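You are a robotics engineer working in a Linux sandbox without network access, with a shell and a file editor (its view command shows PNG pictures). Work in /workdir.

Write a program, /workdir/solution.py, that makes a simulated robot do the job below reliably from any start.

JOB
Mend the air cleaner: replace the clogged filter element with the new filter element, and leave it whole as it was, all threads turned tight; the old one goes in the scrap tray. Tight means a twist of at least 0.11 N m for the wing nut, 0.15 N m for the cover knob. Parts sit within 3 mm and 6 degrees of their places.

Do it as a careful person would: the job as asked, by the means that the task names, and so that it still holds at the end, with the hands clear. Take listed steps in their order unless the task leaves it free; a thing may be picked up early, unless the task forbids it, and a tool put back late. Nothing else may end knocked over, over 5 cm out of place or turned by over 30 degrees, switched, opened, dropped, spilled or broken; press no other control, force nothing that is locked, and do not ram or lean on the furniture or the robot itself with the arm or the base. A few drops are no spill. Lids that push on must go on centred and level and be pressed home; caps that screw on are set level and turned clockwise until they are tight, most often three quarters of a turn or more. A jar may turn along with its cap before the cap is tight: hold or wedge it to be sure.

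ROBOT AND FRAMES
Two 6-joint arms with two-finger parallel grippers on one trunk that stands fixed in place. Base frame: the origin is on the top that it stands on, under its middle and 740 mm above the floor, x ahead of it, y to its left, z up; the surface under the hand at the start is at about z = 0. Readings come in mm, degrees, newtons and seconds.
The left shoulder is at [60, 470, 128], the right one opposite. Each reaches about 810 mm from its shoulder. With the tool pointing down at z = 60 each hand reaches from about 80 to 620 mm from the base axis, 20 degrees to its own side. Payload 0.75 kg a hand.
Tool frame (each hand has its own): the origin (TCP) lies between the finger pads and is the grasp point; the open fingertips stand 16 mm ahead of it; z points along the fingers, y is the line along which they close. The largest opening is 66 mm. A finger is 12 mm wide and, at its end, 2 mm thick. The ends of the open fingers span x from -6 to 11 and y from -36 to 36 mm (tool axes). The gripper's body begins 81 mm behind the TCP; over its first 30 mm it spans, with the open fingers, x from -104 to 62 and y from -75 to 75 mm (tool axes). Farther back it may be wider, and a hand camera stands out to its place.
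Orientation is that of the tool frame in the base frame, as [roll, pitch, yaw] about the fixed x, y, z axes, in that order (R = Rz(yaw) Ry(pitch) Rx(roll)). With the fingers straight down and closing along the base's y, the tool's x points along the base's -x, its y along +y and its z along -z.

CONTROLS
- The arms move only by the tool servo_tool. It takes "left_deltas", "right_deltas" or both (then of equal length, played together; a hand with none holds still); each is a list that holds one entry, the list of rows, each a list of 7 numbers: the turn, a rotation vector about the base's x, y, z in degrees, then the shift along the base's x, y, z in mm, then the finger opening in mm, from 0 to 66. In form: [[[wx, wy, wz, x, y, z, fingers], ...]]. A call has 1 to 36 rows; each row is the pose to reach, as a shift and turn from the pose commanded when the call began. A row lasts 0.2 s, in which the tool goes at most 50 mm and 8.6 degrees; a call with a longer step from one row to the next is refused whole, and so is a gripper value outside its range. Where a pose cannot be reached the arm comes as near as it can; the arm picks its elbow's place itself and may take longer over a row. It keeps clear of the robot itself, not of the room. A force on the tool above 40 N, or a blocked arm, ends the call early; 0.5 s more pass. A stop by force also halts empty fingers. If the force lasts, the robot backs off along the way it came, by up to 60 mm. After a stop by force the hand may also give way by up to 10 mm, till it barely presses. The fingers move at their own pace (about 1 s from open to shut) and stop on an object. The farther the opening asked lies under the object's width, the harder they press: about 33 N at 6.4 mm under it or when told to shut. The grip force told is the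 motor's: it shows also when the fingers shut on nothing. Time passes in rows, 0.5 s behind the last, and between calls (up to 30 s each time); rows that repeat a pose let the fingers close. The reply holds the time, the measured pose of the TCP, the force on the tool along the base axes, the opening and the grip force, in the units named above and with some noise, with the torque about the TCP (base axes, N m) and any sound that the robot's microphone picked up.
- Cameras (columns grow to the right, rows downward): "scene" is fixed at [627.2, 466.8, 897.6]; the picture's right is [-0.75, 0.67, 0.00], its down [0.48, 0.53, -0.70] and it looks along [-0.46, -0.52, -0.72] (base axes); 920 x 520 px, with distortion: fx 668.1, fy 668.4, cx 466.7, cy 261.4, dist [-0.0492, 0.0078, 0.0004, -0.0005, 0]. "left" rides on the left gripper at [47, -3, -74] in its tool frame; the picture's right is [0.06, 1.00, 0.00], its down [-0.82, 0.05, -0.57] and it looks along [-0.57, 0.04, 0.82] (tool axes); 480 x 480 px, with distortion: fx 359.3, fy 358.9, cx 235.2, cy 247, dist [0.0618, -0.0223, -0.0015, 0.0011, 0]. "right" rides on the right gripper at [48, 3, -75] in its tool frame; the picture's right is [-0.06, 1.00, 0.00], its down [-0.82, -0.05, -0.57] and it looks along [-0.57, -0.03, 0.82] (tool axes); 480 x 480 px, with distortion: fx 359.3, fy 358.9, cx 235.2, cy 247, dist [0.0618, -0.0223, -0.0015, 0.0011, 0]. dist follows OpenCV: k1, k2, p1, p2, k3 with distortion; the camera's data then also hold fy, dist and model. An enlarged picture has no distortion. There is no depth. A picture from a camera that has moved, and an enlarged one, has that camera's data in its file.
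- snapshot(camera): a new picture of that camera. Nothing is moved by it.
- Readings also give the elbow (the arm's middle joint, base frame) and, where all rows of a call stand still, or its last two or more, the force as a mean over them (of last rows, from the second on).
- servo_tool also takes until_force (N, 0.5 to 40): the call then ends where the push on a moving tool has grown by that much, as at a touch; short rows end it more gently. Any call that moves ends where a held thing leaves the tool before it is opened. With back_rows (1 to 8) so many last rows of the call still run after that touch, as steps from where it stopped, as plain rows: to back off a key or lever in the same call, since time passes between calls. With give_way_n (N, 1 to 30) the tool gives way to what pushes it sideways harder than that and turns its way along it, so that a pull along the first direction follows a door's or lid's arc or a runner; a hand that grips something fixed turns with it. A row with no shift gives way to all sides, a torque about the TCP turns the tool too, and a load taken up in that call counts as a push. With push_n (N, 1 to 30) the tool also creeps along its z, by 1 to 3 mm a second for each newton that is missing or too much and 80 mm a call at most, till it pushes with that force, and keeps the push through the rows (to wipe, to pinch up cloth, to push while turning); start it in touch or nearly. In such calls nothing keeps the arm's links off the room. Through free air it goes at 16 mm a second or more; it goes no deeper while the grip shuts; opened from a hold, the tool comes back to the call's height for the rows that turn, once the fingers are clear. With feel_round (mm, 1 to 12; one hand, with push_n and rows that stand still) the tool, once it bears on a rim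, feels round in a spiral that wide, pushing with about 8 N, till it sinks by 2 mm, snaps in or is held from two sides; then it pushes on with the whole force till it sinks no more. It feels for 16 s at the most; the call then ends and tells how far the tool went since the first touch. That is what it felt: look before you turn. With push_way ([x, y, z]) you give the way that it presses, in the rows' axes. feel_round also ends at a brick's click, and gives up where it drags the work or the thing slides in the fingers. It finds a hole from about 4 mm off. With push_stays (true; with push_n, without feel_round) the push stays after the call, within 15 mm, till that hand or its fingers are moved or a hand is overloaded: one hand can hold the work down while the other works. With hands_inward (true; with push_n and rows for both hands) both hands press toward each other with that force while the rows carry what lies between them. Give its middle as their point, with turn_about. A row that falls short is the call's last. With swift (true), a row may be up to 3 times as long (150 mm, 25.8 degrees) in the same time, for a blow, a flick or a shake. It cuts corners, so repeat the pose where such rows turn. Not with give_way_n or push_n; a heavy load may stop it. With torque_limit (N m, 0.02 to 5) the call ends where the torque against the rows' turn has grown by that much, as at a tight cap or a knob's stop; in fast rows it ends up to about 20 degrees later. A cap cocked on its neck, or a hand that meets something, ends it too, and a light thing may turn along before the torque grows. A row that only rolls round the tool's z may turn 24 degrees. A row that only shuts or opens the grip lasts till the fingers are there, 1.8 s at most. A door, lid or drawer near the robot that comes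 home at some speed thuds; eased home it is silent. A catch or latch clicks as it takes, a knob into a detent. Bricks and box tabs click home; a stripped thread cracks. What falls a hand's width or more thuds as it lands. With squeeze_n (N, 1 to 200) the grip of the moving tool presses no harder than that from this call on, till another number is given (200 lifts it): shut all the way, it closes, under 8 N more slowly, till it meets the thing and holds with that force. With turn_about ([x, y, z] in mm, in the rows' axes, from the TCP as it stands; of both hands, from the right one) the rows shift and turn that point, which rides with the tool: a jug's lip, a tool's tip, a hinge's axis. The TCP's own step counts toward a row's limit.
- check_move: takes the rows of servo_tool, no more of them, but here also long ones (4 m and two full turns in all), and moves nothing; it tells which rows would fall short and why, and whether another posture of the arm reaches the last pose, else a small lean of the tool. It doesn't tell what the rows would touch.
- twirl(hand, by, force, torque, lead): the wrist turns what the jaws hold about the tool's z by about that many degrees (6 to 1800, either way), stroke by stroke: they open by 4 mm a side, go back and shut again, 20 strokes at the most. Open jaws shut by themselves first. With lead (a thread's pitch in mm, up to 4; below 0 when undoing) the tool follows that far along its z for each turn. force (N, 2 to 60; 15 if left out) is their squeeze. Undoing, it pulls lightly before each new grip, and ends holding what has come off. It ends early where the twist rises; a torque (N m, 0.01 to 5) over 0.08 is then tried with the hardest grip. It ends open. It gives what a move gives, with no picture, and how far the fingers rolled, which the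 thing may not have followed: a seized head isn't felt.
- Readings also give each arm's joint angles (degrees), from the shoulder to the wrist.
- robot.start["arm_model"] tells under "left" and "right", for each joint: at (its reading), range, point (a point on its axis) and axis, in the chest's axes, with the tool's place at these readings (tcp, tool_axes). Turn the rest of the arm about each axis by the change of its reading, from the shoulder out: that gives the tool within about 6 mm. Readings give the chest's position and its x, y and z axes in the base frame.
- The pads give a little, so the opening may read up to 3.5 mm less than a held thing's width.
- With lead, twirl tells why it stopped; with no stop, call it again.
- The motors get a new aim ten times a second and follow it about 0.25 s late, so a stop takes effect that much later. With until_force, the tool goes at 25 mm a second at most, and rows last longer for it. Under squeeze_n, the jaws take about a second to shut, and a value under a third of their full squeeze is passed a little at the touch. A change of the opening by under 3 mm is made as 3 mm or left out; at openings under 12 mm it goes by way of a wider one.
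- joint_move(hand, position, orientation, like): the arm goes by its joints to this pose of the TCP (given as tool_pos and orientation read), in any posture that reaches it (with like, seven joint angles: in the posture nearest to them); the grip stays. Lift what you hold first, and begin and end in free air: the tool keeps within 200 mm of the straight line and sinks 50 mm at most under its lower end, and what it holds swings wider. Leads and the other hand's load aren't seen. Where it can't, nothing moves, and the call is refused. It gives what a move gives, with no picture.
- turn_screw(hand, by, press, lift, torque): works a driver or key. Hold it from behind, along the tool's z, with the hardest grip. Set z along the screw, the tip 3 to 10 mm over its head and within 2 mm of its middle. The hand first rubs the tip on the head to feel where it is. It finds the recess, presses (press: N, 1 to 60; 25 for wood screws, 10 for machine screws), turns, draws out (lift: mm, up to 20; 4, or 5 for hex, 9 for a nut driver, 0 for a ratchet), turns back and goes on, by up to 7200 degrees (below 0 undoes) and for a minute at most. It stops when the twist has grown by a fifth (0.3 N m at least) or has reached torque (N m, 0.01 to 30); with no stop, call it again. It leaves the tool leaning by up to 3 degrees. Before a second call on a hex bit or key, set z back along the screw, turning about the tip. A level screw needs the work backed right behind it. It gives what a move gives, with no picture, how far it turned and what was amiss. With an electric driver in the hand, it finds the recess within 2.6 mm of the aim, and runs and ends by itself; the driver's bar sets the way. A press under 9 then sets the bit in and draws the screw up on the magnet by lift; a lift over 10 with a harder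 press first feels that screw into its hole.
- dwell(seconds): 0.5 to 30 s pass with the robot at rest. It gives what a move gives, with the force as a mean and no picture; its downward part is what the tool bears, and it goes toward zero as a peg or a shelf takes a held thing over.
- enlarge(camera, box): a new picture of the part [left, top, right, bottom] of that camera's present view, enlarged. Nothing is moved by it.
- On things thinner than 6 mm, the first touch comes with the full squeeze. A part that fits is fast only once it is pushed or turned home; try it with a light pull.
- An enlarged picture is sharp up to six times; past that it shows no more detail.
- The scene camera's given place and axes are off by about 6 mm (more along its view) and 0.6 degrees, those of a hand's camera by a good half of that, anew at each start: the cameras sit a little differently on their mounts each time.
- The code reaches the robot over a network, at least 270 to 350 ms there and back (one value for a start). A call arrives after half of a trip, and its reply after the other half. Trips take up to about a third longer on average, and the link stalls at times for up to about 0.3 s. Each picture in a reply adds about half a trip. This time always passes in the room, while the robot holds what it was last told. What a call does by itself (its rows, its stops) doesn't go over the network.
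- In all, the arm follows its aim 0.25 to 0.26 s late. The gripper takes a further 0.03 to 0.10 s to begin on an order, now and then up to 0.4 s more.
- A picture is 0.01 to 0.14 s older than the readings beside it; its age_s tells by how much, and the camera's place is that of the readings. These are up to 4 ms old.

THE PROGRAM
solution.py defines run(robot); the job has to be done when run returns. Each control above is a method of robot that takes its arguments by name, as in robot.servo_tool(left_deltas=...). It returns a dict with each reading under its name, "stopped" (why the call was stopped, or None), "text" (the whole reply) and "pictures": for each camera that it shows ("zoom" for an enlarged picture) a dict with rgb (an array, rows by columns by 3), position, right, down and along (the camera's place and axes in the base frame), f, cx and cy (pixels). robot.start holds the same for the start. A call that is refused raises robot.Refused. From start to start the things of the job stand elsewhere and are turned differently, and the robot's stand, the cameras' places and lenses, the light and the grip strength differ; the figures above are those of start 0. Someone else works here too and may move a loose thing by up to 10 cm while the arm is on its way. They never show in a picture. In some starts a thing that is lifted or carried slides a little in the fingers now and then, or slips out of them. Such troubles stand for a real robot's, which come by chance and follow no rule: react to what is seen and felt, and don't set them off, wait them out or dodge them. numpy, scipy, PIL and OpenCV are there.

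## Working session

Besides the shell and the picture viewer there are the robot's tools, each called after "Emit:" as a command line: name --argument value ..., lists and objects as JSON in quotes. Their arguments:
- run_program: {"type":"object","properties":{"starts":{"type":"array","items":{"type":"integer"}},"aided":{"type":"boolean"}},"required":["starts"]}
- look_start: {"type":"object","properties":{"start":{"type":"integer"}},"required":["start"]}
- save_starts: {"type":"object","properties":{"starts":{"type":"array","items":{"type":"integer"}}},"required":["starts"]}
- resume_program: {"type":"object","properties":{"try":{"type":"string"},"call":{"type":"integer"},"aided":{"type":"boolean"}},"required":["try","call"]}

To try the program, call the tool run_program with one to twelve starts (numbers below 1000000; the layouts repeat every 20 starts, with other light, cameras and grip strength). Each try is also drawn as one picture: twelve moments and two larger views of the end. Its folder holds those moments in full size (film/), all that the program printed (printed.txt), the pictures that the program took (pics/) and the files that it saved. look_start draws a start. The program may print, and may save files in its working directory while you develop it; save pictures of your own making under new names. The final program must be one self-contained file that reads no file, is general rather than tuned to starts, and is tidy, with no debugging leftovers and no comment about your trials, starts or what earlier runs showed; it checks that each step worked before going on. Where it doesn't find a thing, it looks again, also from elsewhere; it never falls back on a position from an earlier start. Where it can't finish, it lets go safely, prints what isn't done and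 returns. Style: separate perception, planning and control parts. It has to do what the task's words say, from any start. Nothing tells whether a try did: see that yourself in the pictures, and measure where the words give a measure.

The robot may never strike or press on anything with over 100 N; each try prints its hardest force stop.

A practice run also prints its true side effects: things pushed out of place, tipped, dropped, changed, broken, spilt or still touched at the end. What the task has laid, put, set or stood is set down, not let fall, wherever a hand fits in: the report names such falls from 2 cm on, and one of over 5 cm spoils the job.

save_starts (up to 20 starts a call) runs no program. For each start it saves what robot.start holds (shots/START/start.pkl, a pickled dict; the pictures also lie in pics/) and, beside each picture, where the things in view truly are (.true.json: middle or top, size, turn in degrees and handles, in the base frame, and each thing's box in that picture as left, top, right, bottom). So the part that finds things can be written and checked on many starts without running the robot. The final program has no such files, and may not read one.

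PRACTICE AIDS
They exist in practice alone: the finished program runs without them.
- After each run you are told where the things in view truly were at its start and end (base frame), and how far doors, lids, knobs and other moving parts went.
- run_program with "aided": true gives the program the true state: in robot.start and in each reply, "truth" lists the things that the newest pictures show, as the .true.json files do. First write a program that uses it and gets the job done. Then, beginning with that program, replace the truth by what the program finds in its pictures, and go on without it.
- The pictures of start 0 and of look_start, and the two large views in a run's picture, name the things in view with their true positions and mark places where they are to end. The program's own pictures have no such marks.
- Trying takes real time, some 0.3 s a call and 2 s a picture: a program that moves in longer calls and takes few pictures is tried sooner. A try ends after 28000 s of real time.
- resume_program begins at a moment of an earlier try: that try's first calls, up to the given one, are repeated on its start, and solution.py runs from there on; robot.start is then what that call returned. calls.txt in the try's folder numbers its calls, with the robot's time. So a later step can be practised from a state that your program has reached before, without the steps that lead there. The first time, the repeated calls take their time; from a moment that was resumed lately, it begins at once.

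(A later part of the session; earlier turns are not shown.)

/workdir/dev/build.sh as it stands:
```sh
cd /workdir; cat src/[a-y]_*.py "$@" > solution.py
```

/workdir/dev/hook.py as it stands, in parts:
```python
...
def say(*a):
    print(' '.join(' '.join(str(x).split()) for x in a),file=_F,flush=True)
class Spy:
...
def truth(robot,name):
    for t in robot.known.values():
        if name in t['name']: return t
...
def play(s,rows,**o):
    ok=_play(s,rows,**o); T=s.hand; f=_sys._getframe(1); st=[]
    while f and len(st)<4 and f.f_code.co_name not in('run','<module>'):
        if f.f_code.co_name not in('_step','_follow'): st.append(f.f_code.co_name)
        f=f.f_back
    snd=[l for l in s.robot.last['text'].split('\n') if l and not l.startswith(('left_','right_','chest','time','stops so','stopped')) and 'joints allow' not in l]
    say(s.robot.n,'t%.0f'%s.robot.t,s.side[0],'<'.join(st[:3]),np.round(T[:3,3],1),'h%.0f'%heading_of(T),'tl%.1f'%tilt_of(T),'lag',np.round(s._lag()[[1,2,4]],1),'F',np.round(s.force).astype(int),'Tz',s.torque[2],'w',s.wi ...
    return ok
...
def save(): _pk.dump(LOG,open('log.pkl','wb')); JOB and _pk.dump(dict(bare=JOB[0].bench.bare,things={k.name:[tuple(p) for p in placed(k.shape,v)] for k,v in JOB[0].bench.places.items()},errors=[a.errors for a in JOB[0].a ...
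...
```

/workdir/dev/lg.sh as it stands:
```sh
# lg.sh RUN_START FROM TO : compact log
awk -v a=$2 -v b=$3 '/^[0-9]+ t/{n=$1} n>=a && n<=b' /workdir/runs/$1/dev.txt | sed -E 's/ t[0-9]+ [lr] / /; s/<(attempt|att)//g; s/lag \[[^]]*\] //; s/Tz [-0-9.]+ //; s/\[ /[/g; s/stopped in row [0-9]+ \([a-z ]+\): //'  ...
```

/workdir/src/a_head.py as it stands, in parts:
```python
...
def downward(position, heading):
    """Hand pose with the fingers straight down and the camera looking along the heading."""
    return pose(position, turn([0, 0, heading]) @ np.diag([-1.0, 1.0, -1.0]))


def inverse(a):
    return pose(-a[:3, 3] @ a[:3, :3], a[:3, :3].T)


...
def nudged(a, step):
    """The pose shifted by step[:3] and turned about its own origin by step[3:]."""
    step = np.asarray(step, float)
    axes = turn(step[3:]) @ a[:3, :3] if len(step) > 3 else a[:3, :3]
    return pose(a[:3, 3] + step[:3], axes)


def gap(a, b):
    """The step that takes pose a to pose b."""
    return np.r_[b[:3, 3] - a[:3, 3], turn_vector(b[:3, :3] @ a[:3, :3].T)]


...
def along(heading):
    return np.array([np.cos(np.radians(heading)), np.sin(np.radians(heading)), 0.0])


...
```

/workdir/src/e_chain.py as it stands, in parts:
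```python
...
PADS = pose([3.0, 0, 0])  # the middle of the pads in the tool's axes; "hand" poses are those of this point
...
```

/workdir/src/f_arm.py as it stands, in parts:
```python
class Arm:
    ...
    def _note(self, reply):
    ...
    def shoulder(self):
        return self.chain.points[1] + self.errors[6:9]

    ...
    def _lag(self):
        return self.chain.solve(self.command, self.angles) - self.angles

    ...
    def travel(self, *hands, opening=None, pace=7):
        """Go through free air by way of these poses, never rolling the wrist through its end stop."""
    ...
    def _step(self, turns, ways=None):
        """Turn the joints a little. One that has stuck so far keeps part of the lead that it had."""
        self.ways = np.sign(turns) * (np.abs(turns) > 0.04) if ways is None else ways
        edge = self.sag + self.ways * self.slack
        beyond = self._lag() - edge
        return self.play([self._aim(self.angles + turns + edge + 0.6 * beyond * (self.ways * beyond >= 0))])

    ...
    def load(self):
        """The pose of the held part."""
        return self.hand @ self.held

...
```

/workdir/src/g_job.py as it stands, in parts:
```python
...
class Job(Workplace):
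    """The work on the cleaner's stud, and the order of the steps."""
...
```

View /tmp/a.png

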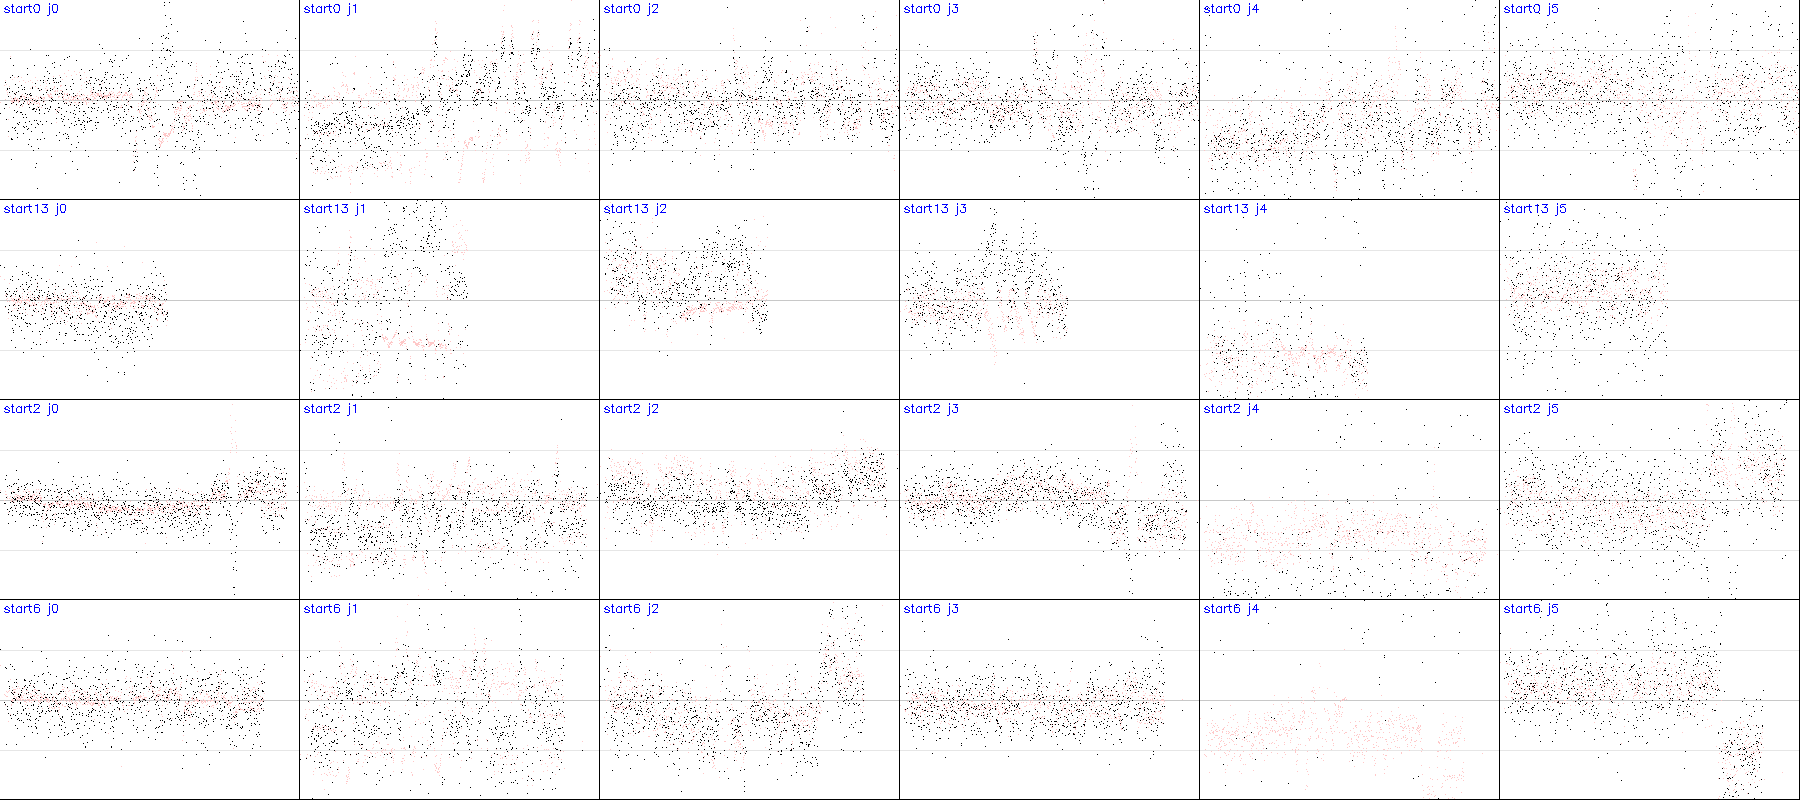

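```bash
cd /workdir && cat > /tmp/u.py <<'E'
import pickle,sys,numpy as np,cv2
np.set_printoptions(precision=2,suppress=True,linewidth=220)
run='030_start13'
D=pickle.load(open('/workdir/runs/%s/joints.pkl'%run,'rb')); D=[d for d in D if d['side']=='left']
for a,b in ((45,170),(250,590)):
    S=[d for d in D if a<d['n']<b and abs(d['q'][0]-np.median([e['q'][0] for e in D if a<e['n']<b]))<2]
    lag=np.array([d['aim']-d['q'] for d in S]); W=np.array([np.r_[d['F'],d['T']] for d in S]); A=np.c_[lag,np.ones(len(S))]
    c=np.linalg.lstsq(A,W,rcond=None)[0]; print(len(S)); print(c.T); print('res',(W-A@c).std(0))
    J=S[0]['J'].copy(); J[:3]*=180/np.pi/1000; print('J^T c (Nm/deg)'); print(J.T@c.T)
for d in D:
    if 30<d['n']<260 and (d['by'].startswith(('hover','rise','travel<fly')) ): print(d['n'],d['by'][:22].ljust(22),np.round(d['hand'][:3,3]),'lag',d['aim']-d['q'],np.round(d['F']))
E
python /tmp/u.py
```

```text
105
[[  2.07  -0.54   1.59   0.25   0.5    1.12  -0.66]
 [ -2.16   4.13 -10.85   5.5   -6.61  -7.87   2.76]
 [ -4.18   5.38   5.73  -4.5   -2.91   1.89  -5.67]
 [  0.39   0.07   0.25  -0.16   0.09   0.2   -0.01]
 [  0.2   -0.03  -0.18  -0.04  -0.14   0.14  -0.03]
 [ -0.03  -0.     0.01  -0.03   0.01  -0.03  -0.  ]]
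res [1.01 5.75 2.88 0.21 0.12 0.02]
J^T c (Nm/deg)
[[-0.84 -0.04  0.01 -0.5   0.24  0.07  0.12]
 [ 2.58 -2.74 -2.43  1.99  1.68 -0.56  2.78]
 [ 1.16 -0.68 -3.68  2.26 -0.4  -1.95  2.23]
 [-0.19 -0.07 -0.23 -0.21 -0.05  0.11  0.04]
 [-0.09  0.92 -1.94  0.89 -1.27 -1.37  0.52]
 [-0.04  0.   -0.   -0.03  0.   -0.05  0.  ]]
252
[[  0.28  -0.7    1.81   0.72   1.31   0.7    0.62]
 [  7.63   4.59 -13.84  -3.47  -8.59  -3.01  -1.73]
 [ -4.25   5.74   7.77   3.     0.67   2.87   0.44]
 [ -0.09   0.1    0.21  -0.06  -0.04   0.01  -0.14]
 [ -0.01  -0.01  -0.08  -0.21  -0.16   0.    -0.09]
 [ -0.    -0.     0.    -0.02  -0.    -0.08   0.01]]
res [0.87 5.63 3.13 0.17 0.09 0.03]
J^T c (Nm/deg)
[[-0.7   0.02  0.11 -0.08 -0.02 -0.05 -0.19]
 [ 2.15 -2.75 -3.91 -1.65 -0.51 -1.48 -0.39]
 [ 2.88 -0.5  -5.28 -1.78 -2.26 -1.54 -0.69]
 [-0.25 -0.03 -0.1  -0.25 -0.17 -0.07 -0.15]
 [ 1.38  1.06 -2.53 -0.77 -1.79 -0.59 -0.5 ]
 [ 0.01  0.   -0.02 -0.03 -0.01 -0.08  0.01]]
31 travel<fly<view_from<c [ 89. -35. 184.] lag [ 0.03 -0.41  0.62  0.22 -1.27  0.46] [-1. 18. -7.]
33 travel<fly<view_from<c [115. -34. 171.] lag [-0.27 -2.36  1.9   0.22 -1.83  0.42] [  3. -23.   5.]
35 travel<fly<view_from<l [159. 406. 308.] lag [-0.38 -0.59  0.68 -0.25 -1.   -0.31] [-1. -0. -4.]
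37 travel<fly<view_from<l [331. 396. 303.] lag [-0.03  0.32  0.16 -0.26 -1.58  0.31] [-6.  2. -5.]
39 travel<fly<view_from<l [303. 185. 303.] lag [ 0.34 -0.4   1.01 -0.22 -1.47  0.71] [-7.  9. -8.]
41 travel<fly<view_from<l [143. 215. 308.] lag [ 0.41 -1.37  1.96 -0.21 -1.59  0.79] [ 3. -7.  8.]
43 travel<fly<approach<gr [123. -16. 164.] lag [ 0.07 -0.26  0.24 -0.23 -0.84 -0.2 ] [-2. 16. -5.]
44 hover<approach<grasp_t [123. -15. 158.] lag [ 0.06 -2.04  1.24 -0.55 -1.62  0.27] [  4. -21.   4.]
45 hover<approach<grasp_t [124. -14. 152.] lag [ 0.03 -1.83  0.97 -0.35 -1.4   0.23] [  3. -20.   3.]
46 hover<approach<grasp_t [124. -14. 148.] lag [ 0.03 -1.12  0.98 -0.21 -1.45  0.19] [  2. -14.   4.]
146 travel<fly<view_from<v [115. 213. 227.] lag [-0.24 -0.75  1.19 -0.1  -1.15 -0.42] [ 2. -8.  2.]
148 travel<fly<approach<se [130. 152.  61.] lag [ 0.18  0.71  0.67 -0.23 -1.77  0.41] [ 1. -3.  4.]
149 hover<approach<set_dow [130. 152.  52.] lag [ 0.35  0.73  0.69 -0.43 -1.75  0.65] [ 1. -2.  4.]
150 hover<approach<set_dow [130. 152.  43.] lag [ 0.33  0.69  0.55 -0.51 -1.51  0.55] [ 0. -2.  4.]
151 hover<approach<set_dow [130. 152.  36.] lag [ 0.25  0.73  0.45 -0.42 -1.46  0.22] [-0. -1.  5.]
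159 rise<set_down<park<rem [129. 152.  63.] lag [ 0.06 -0.44 -0.19 -0.12 -1.3   0.18] [ 0. -1. -7.]
161 travel<fly<view_from<v [ 99. 339. 227.] lag [-0.78 -0.35  1.5   0.04 -1.04 -0.3 ] [ 1. -4.  4.]
163 travel<fly<approach<gr [122. -15. 159.] lag [-0.12 -0.38  0.9  -0.13 -1.65  0.08] [1. 1. 3.]
164 hover<approach<grasp_o [123. -15. 140.] lag [-0.23  0.12  0.71 -0.04 -1.15 -0.05] [ 0. -2.  4.]
165 hover<approach<grasp_o [125. -15. 134.] lag [-0.09 -1.48  0.96 -0.33 -1.33 -0.04] [  2. -16.   3.]
166 hover<approach<grasp_o [123. -14. 129.] lag [-0.05 -1.64  1.08 -0.15 -1.52 -0.08] [  2. -18.   3.]
191 travel<fly<view_from<v [ 99. 339. 224.] lag [-0.8  -0.71  1.25  0.05 -0.66 -0.25] [ 0. -4.  2.]
193 travel<fly<approach<se [120. 283. 117.] lag [-0.07  0.58  0.85 -0.21 -1.69  0.11] [-0. -0.  4.]
194 hover<approach<set_dow [120. 283. 109.] lag [-0.07  0.73  0.77 -0.38 -1.59  0.06] [-1. -1.  5.]
195 hover<approach<set_dow [120. 284. 102.] lag [ 0.12  0.91  0.68 -0.23 -1.69  0.47] [ 0. -1.  4.]
196 hover<approach<set_dow [119. 284.  95.] lag [ 0.41  1.38  0.4  -0.57 -1.73  0.64] [ 2. -1.  4.]
207 rise<set_down<park<rem [117. 279. 119.] lag [-0.29 -0.   -0.03 -0.13 -1.38 -0.21] [ 0. -1. -6.]
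209 travel<fly<approach<gr [122. -18. 130.] lag [-0.16 -0.39  1.62 -0.27 -1.72  0.23] [-0. -2.  4.]
210 hover<approach<grasp_t [122. -15. 118.] lag [-0.29 -1.71  1.55 -0.11 -1.74  0.17] [  2. -16.   1.]
211 hover<approach<grasp_t [123. -14. 109.] lag [-0.23 -1.61  0.82 -0.2  -1.27  0.06] [  3. -18.   1.]
212 hover<approach<grasp_t [125. -16. 105.] lag [-0.07 -1.26  0.73 -0.32 -1.16  0.04] [  2. -14.   1.]
```

```bash
cd /workdir && cat > /tmp/u.py <<'E'
import pickle,sys,numpy as np,cv2
np.set_printoptions(precision=3,suppress=True,linewidth=220)
rows=[]
for run,end in (('030_start0',478),('030_start13',560),('030_start2',780),('030_start6',860)):
    D=pickle.load(open('/workdir/runs/%s/joints.pkl'%run,'rb')); side=max('left','right',key=lambda s:sum(d['side']==s for d in D)); D=[d for d in D if d['side']==side and d['n']<end]
    ims=[]
    for j in range(6):
        im=np.full((240,300,3),255,np.uint8); cv2.line(im,(0,100),(300,100),(200,200,200))
        for y in (-1,1,2): cv2.line(im,(0,100+y*50),(300,100+y*50),(230,230,230))
        for d in D:
            if not d['by'].startswith(('hover','rise','travel','glide<grasp','glide<pick','trim')): continue
            m=d['q'][j]-d['q0'][j]
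            if d['rows']>1 and not d['by'].startswith('rise'): m=d['ways'][j] if abs(d['ways'][j])==1 else 0
            if abs(m)<0.15: continue
            r=np.hypot(d['hand'][0,3]-60,abs(d['hand'][1,3])*0+d['hand'][1,3]-(470 if side=='left' else -470))
            x=int((r-100)*.6+np.random.rand()*4); y=int(100-(d['aim'][j]-d['q'][j])*50)
            cv2.circle(im,(x,y),1,((0,0,255) if m>0 else (255,0,0)) if d['hand'][2,3]<150 else ((0,180,255) if m>0 else (200,200,0)),-1)
        cv2.putText(im,'%s j%d'%(run[4:],j),(3,12),0,.4,(0,0,0)); im[:,-1]=0; im[-1]=0; ims.append(im)
    rows.append(np.hstack(ims))
cv2.imwrite('/tmp/a.png',np.vstack(rows))
E
python /tmp/u.py
```

```text
(no output)
```

View /tmp/a.png

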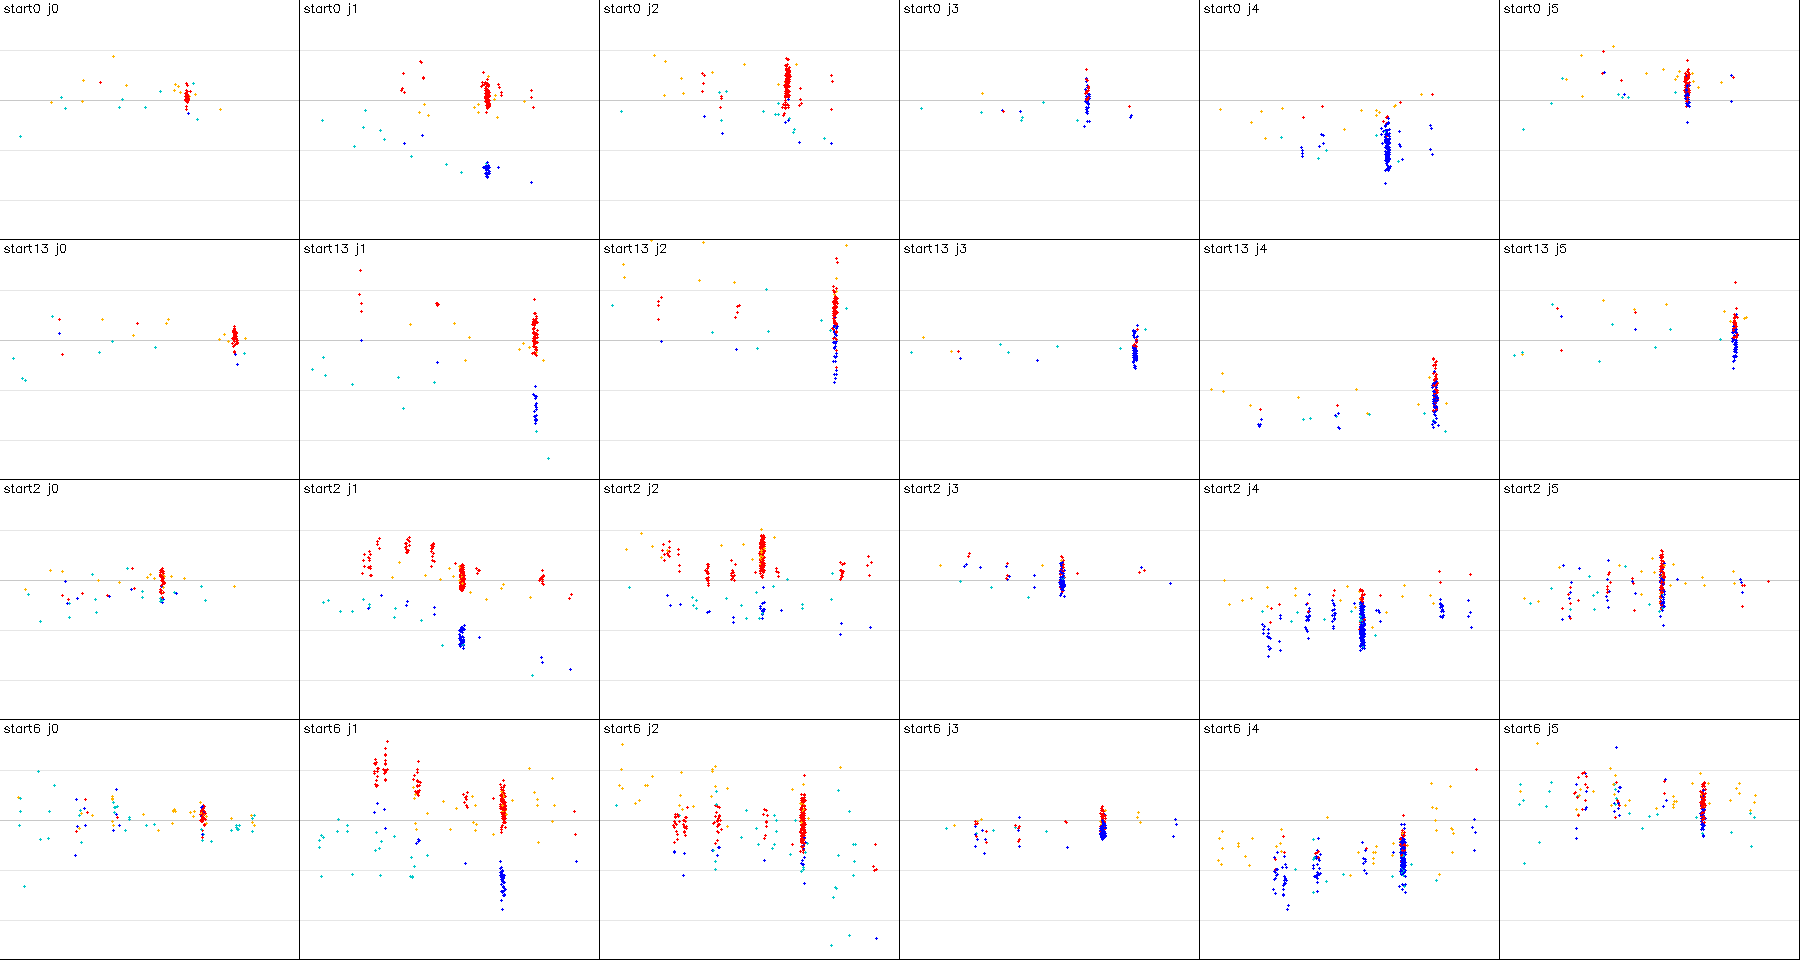

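```bash
cd /workdir && cat > dev/x11.py <<'E'
def run(robot):
    robot=Spy(robot); out=[]
    try:
        j=Job(robot); yaw=truth(robot,'cleaner cover')['yaw']
        arm=j.arms[1 if yaw>0 else 0]; side=np.sign(arm.shoulder[1]); S=arm.shoulder*[1,1,0]
        def sync():
            T=arm.command@inverse(PADS); t0=robot.t; before=arm.hand; lag=arm._lag()
            r=robot.joint_move(hand=arm.side,position=T[:3,3].tolist(),orientation=Rotation.from_matrix(T[:3,:3]).as_euler('xyz',degrees=True).tolist(),like=robot.last[arm.side+'_joint angles'])
            arm._note(r); say('RES sync dt %.1f'%(robot.t-t0),'moved',gap(before,arm.hand),'lag',lag,arm._lag(),[l for l in r['text'].split('\n') if not l.startswith(('left_','right_','chest','time')) and 'allow' not in l])
        def probe(tag):
            T=arm.hand; res=[]
            for w in (1,-1):
                L=[]
                for k in range(4):
                    q=arm.angles; arm._step(w*np.array([.5,.6,.6,.6,-.6,.6])*[1,1,1,1,1,1]); 
                    if k: L.append(arm._lag())
                res.append(np.mean(L,0)); sd=np.std(L,0)
            say('RES',tag,'sag',(res[0]+res[1])/2,'slack',np.abs(res[0]-res[1])/2,'sd',sd)
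        def at(r,z,h): return downward(S+r*along(side*10)+[0,0,z],side*10+h)
        arm.travel(at(400,200,0),at(400,130,0),opening=30); probe('initial')
        sync(); probe('synced')
        for r,z,h in ((220,60,0),(300,60,0),(400,60,0),(500,60,0),(500,130,0),(400,130,0),(400,130,150),(400,130,-90),(300,130,0),(300,220,0),(480,220,0)):
            arm.travel(at(r,z+20,h),at(r,z,h)); probe((r,z,h))
        arm.travel(at(400,130,0))
        arm.play([nudged(arm.command,[0,0,-30])],until_force=0.5); say('RES stop',arm.stopped,arm._lag())
        probe('after stop'); arm.travel(at(400,130,150)); probe('after stop 150'); sync(); probe('synced 150'); arm.travel(at(400,130,0)); probe('synced 0')
    finally: save()
E
sh dev/build.sh dev/hook.py dev/x11.py
```

```text
(no output)
```

Emit:
run_program --starts '[13,0,22]' --aided true

```text
start 13: the program ran to its end; ended at 199 s after 154 calls; force stops 0; side effects: none; picture: runs/031_start13/film.png
truly, at the start (base frame, mm): new filter element middle [251.0, 271.0, 23.0], turned -35.0 degrees; air cleaner cover middle [130.0, -30.0, 68.0], turned -90.0 degrees; cover knob middle [130.0, -30.0, 121.0], turned -90.0 degrees; scrap top [250.0, -300.0, 4.0], turned -90.0 degrees; leaflet middle [461.0, -89.0, 133.0], turned -79.0 degrees; scrap tray middle [250.0, -300.0, 15.0], turned -90.0 degrees
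truly, at the end (base frame, mm): new filter element middle [251.0, 271.0, 23.0], turned -35.0 degrees; air cleaner cover middle [130.0, -30.0, 68.0], turned -90.0 degrees; cover knob middle [130.0, -30.0, 121.0], turned -90.0 degrees; scrap top [250.0, -300.0, 4.0], turned -90.0 degrees; leaflet middle [461.0, -89.0, 133.0], turned -79.0 degrees; scrap tray middle [250.0, -300.0, 15.0], turned -90.0 degrees

start 0: the program ran to its end; ended at 193 s after 154 calls; force stops 0; side effects: none; picture: runs/031_start0/film.png
truly, at the start (base frame, mm): new filter element middle [122.0, -273.0, 23.0], turned 36.0 degrees; air cleaner cover middle [170.0, -70.0, 68.0], turned 90.0 degrees; cover knob middle [170.0, -70.0, 121.0], turned 90.0 degrees; scrap top [50.0, 200.0, 4.0], turned 90.0 degrees
truly, at the end (base frame, mm): new filter element middle [122.0, -273.0, 23.0], turned 36.0 degrees; air cleaner cover middle [170.0, -70.0, 68.0], turned 90.0 degrees; cover knob middle [170.0, -70.0, 121.0], turned 90.0 degrees; scrap top [50.0, 200.0, 4.0], turned 90.0 degrees

start 22: the program ran to its end; ended at 200 s after 154 calls; force stops 0; side effects: none; picture: runs/031_start22/film.png
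truly, at the start (base frame, mm): new filter element middle [55.0, -270.0, 23.0], turned -132.0 degrees; air cleaner cover middle [120.0, -120.0, 68.0], turned 90.0 degrees; cover knob middle [120.0, -120.0, 121.0], turned 90.0 degrees; scrap top [0.0, 150.0, 4.0], turned 90.0 degrees
truly, at the end (base frame, mm): new filter element middle [55.0, -270.0, 23.0], turned -132.0 degrees; air cleaner cover middle [120.0, -120.0, 68.0], turned 90.0 degrees; cover knob middle [120.0, -120.0, 121.0], turned 90.0 degrees; scrap top [0.0, 150.0, 4.0], turned 90.0 degrees
```

```bash
cd /workdir && for s in 13 0 22; do grep -E "^RES" runs/031_start$s/dev.txt | sed -E 's/np.float64//g; s/RES //' | cut -c1-210; echo; done
```

```text
initial sag [ 0.18 -0.34 0.27 -0.08 -1.17 0.5 ] slack [0.17 0.72 0.36 0.24 0.23 0.13] sd [0.12 0.09 0.12 0.11 0.04 0.09]
sync dt 1.1 moved [ 2.2 1.67 0.46 0.51 -0.63 0.51] lag [ 0.17 -1.04 -0.11 -0.45 -0.93 0.5 ] [ 0.16 -1.02 -0.05 -0.06 -0.29 -0.11] []
synced sag [-0.03 -0.79 -0.46 0.03 -0.14 -0.07] slack [0.1 0.79 0.24 0.13 0.03 0.09] sd [0.09 0.11 0.12 0.19 0.16 0.23]
(220, 60, 0) sag [ 0.04 -0.39 -0.38 0.06 -0.12 0.15] slack [0.02 0.57 0.33 0.21 0.27 0.06] sd [0.08 0.08 0.12 0.15 0.15 0.15]
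(300, 60, 0) sag [ 0.1 -0.6 -0.33 -0.01 -0.24 0.22] slack [0.24 0.62 0.43 0.18 0.24 0.23] sd [0.17 0.08 0.13 0.22 0.12 0.28]
(400, 60, 0) sag [ 0.21 -0.72 -0.17 0.07 -0.24 0.09] slack [0.28 0.91 0.49 0.36 0.2 0.04] sd [0.06 0.03 0.17 0.12 0.2 0.19]
(500, 60, 0) sag [ 0.24 -0.7 -0.28 0.06 -0.22 -0.08] slack [0.35 1.28 0.61 0.33 0.45 0.02] sd [0.06 0.05 0.05 0.07 0.05 0.2 ]
(500, 130, 0) sag [ 0.06 -1.15 -0.49 -0.03 0.01 0.05] slack [0.2 0.84 0.33 0.14 0.08 0.31] sd [0.04 0.07 0.08 0.08 0.1 0.15]
(400, 130, 0) sag [ 0.08 -1.03 -0.38 -0.03 0.02 -0.02] slack [0.11 0.66 0.43 0.19 0.15 0.08] sd [0.07 0.09 0.08 0.14 0.08 0.22]
(400, 130, 150) sag [ 0.13 -0.83 -0.31 -0.06 -0.16 0.04] slack [0.17 0.63 0.42 0.14 0.09 0.16] sd [0.11 0.01 0.09 0.1 0.11 0.07]
(400, 130, -90) sag [ 0.05 -0.68 -0.51 0.18 -0.08 0.03] slack [0.21 0.68 0.46 0.03 0.24 0.18] sd [0.03 0.02 0.1 0.08 0.11 0.06]
(300, 130, 0) sag [ 0.3 -0.59 -0.24 -0.11 -0.22 0.24] slack [0.12 0.49 0.46 0.16 0.15 0.11] sd [0.1 0.06 0.06 0.05 0.05 0.09]
(300, 220, 0) sag [ 0.14 -0.55 -0.42 0.01 -0.13 0.09] slack [0.09 0.64 0.38 0.2 0.17 0.11] sd [0.04 0.06 0.11 0.13 0.15 0.06]
(480, 220, 0) sag [ 0.16 -1.4 -0. -0.05 -0.25 0.25] slack [0.09 0.92 0.38 0.17 0.14 0.2 ] sd [0.04 0.05 0.15 0.13 0.09 0.06]
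stop stopped in row 1 (left hand): the force on the tool changed by as much as was asked; the commanded pose now lies on the row's line, as far along as the tool got [ 0. -0. -0. -0. -0.58 0. ]
after stop sag [-0.12 0.55 -0.18 0.05 -0.59 -0.13] slack [0.1 0.72 0.24 0.25 0.1 0.01] sd [0.05 0.09 0.1 0.08 0.1 0.13]
after stop 150 sag [-0.48 -0.86 1.41 0.49 -2.69 -0.52] slack [0.18 0.79 0.15 0.04 0.04 0.05] sd [0.12 0.05 0.05 0.1 0.01 0.18]
sync dt 1.0 moved [ 2.31 3.5 -4.83 -0.43 -1.23 -0. ] lag [-0.78 -1.73 1.3 0.52 -2.66 -0.83] [-0.06 -1.6 0.27 0.01 -0.54 -0.15] []
synced 150 sag [ 0.05 -0.97 -0.32 -0.08 -0.09 0.06] slack [0.16 0.77 0.28 0.11 0.07 0.21] sd [0.05 0.12 0.11 0.03 0.08 0.12]
synced 0 sag [ 0.08 -0.63 -0.83 -0.05 0.18 0.11] slack [0.11 0.66 0.41 0.1 0.14 0.11] sd [0.06 0.08 0.14 0.22 0.12 0.11]

initial sag [-0.01 -0.61 -0.16 -0.09 -0.48 0.35] slack [0.16 0.81 0.34 0.1 0.25 0.16] sd [0.1 0.14 0.19 0.06 0.19 0.12]
sync dt 1.0 moved [ 1. -0.58 0.48 -0.14 -0.28 -0.4 ] lag [-0.05 -1.46 -0.4 -0.17 -0.26 0.36] [-0.04 -1.44 -0.34 -0.07 -0.04 -0.06] []
synced sag [-0.03 -0.77 -0.51 -0.03 -0.09 -0.08] slack [0.19 0.81 0.25 0.06 0.04 0.24] sd [0.05 0.12 0.16 0.09 0.16 0.22]
(220, 60, 0) sag [ 0.26 -0.24 -0.34 -0.06 -0.24 0.38] slack [0.01 0.48 0.29 0.22 0.19 0.17] sd [0.17 0.08 0.08 0.07 0.12 0.21]
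(300, 60, 0) sag [ 0.02 -0.63 -0.32 0.05 -0.17 0.03] slack [0. 0.49 0.45 0.22 0.28 0.15] sd [0.17 0.15 0.05 0.11 0.02 0.2 ]
(400, 60, 0) sag [ 0.1 -0.81 -0.07 0.07 -0.41 0.09] slack [0.21 0.95 0.32 0.17 0.18 0.3 ] sd [0.04 0.08 0.11 0.02 0.06 0.17]
(500, 60, 0) sag [-0.03 -1.07 -0.55 0. 0.01 -0.06] slack [0.13 0.98 0.18 0.03 0.07 0.18] sd [0.06 0.04 0.11 0.02 0.11 0.11]
(500, 130, 0) sag [-0.14 -1.03 -0.67 0.02 0.07 -0.11] slack [0.12 1.06 0.04 0.01 0.02 0.15] sd [0.03 0.07 0.03 0.05 0.1 0.13]
(400, 130, 0) sag [ 0.09 -0.83 -0.4 -0.07 -0.13 0.08] slack [0.24 0.74 0.4 0.07 0.16 0.14] sd [0.06 0.08 0.07 0.01 0.04 0.15]
(400, 130, 150) sag [ 0.1 -0.82 -0.31 -0.09 -0.19 -0.01] slack [0.17 0.86 0.22 0.12 0.13 0.19] sd [0.06 0.06 0.03 0.07 0.06 0.14]
(400, 130, -90) sag [ 0.06 -0.83 -0.42 -0.16 -0.11 0.09] slack [0.1 0.8 0.2 0.16 0.02 0.03] sd [0.08 0. 0.03 0.08 0.08 0.21]
(300, 130, 0) sag [ 0.04 -0.61 -0.25 -0.05 -0.26 -0.07] slack [0.08 0.54 0.44 0.28 0.28 0.03] sd [0.12 0.09 0.06 0.06 0.07 0.28]
(300, 220, 0) sag [ 0.16 -0.75 -0.21 -0.03 -0.14 0.12] slack [0.16 0.66 0.34 0.12 0.23 0.11] sd [0.14 0.01 0.1 0.1 0.15 0.1 ]
(480, 220, 0) sag [ 0.05 -1.37 0.27 0.03 -0.51 0.13] slack [0.14 1. 0.08 0.07 0.08 0.11] sd [0.04 0.02 0.14 0.01 0.09 0.04]
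stop stopped in row 1 (right hand): the force on the tool changed by as much as was asked; the commanded pose now lies on the row's line, as far along as the tool got [ 0. -0. 0. 0. -0.58 0. ]
after stop sag [-0.18 0.43 -0.34 -0.01 -0.39 -0.21] slack [0.15 0.82 0.1 0.16 0.11 0.08] sd [0.01 0.05 0.05 0.08 0.09 0.19]
after stop 150 sag [ 0.09 -0.95 1.3 -0.39 -2.53 -0.01] slack [0.22 0.86 0.07 0.13 0.02 0.22] sd [0.11 0.11 0.14 0.18 0.05 0.07]
sync dt 1.1 moved [ 1.31 -2.1 -4.75 -0.14 -1.07 0.04] lag [-0.28 -1.92 1.35 -0.28 -2.54 -0.12] [ 0. -1.68 0.15 -0.32 -0.51 0.29] []
synced 150 sag [ 0.09 -0.94 -0.39 0.02 -0.01 -0.01] slack [0.13 0.83 0.27 0.17 0.17 0.11] sd [0.08 0.13 0.02 0.13 0.07 0.09]
synced 0 sag [-0.05 -0.9 -0.41 0.04 -0.07 -0.05] slack [0.17 0.7 0.39 0.12 0.16 0.1 ] sd [0.06 0.09 0.11 0.13 0.12 0.22]

initial sag [ 0.07 -0.65 -0.23 0.05 -0.52 -0.02] slack [0.13 0.58 0.62 0.13 0.18 0.13] sd [0.07 0.06 0.12 0.05 0.03 0.14]
sync dt 1.1 moved [ 0.6 -0.3 0.89 -0.02 -0.1 0. ] lag [-0.01 -1.15 -0.99 -0.13 -0.29 -0.15] [ 0.02 -1.15 -0.81 -0.13 -0.37 -0.12] []
synced sag [ 0.04 -0.78 -0.65 0.01 0.03 -0.04] slack [0.1 0.71 0.51 0.08 0.19 0.15] sd [0.05 0.1 0.04 0.05 0.02 0.17]
(220, 60, 0) sag [-0.06 -0.61 -0.2 -0.07 -0.1 0.03] slack [0.1 0.34 0.63 0.17 0.27 0.05] sd [0.07 0.11 0.05 0.05 0.07 0.03]
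(300, 60, 0) sag [ 0.04 -0.68 -0.13 -0.07 -0.29 0.1 ] slack [0.24 0.56 0.35 0.02 0.02 0.19] sd [0.05 0.17 0.13 0.12 0.18 0.09]
(400, 60, 0) sag [-0.14 -1.16 -0.15 0.05 -0.04 -0.19] slack [0.23 0.82 0.49 0.03 0.21 0.32] sd [0.05 0.04 0.05 0.03 0.07 0.22]
(500, 60, 0) sag [-0.17 -0.95 -0.66 0.02 0.04 -0.21] slack [0.13 0.9 0.38 0.11 0.15 0.19] sd [0.1 0.08 0.02 0.13 0.07 0.21]
(500, 130, 0) sag [-0.09 -1.24 -0.43 -0.02 -0.04 -0.2 ] slack [0.11 0.96 0.21 0.21 0.09 0.1 ] sd [0.02 0.06 0.02 0.14 0.05 0.18]
(400, 130, 0) sag [-0.04 -1.07 -0.26 0.02 -0.04 -0.1 ] slack [0.2 0.53 0.55 0.07 0.04 0.21] sd [0.03 0.15 0.1 0.05 0.03 0.14]
(400, 130, 150) sag [ 0.06 -0.98 -0.27 0.08 -0.08 -0.04] slack [0.23 0.65 0.59 0.07 0.24 0.24] sd [0.08 0.11 0.06 0.05 0.06 0.14]
(400, 130, -90) sag [ 0.19 -0.87 -0.5 -0.02 0.06 0.15] slack [0.13 0.61 0.47 0.13 0.12 0.09] sd [0.05 0.06 0.09 0.01 0.08 0.19]
(300, 130, 0) sag [ 0.08 -0.71 -0.19 0.01 -0.21 0.05] slack [0.24 0.36 0.49 0.08 0.02 0.24] sd [0.1 0.04 0.05 0.06 0.1 0.23]
(300, 220, 0) sag [ 0.04 -0.56 -0.22 0.07 -0.29 -0.09] slack [0.25 0.52 0.47 0.16 0.17 0.29] sd [0.05 0.02 0.05 0.03 0.11 0.09]
(480, 220, 0) sag [-0.03 -1.13 -0.67 0.02 0.12 0.04] slack [0.1 0.97 0.07 0.19 0.13 0.03] sd [0.05 0.07 0.23 0.16 0.19 0.07]
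stop stopped in row 1 (right hand): the force on the tool changed by as much as was asked; the commanded pose now lies on the row's line, as far along as the tool got [ 0. -0. 0. -0. -0.58 0. ]
after stop sag [-0.36 0.27 -0.08 0.09 -0.41 -0.29] slack [0.09 0.74 0.09 0.21 0.1 0.05] sd [0.07 0.1 0.15 0.05 0.05 0.2 ]
after stop 150 sag [-0.09 -1.25 1.63 -0.47 -2.68 -0.06] slack [0.14 0.86 0.19 0.13 0.07 0.12] sd [0.15 0.14 0.13 0.13 0.18 0.03]
sync dt 1.1 moved [ 1.9 -4.11 -4.53 -0.53 -1.39 -0.26] lag [-0.4 -2.13 1.44 -0.53 -2.67 -0.2 ] [-0.03 -1.79 0.16 -0.23 -0.28 -0.02] []
synced 150 sag [ 0.09 -1.02 -0.44 -0.02 0.1 0.02] slack [0.17 0.79 0.51 0.13 0.23 0.16] sd [0.15 0.04 0.06 0.12 0.02 0.28]
synced 0 sag [ 0.01 -0.69 -0.84 0.04 0.16 -0.08] slack [0.15 0.66 0.39 0.08 0.06 0.21] sd [0.03 0.03 0.08 0.03 0.1 0.17]
```

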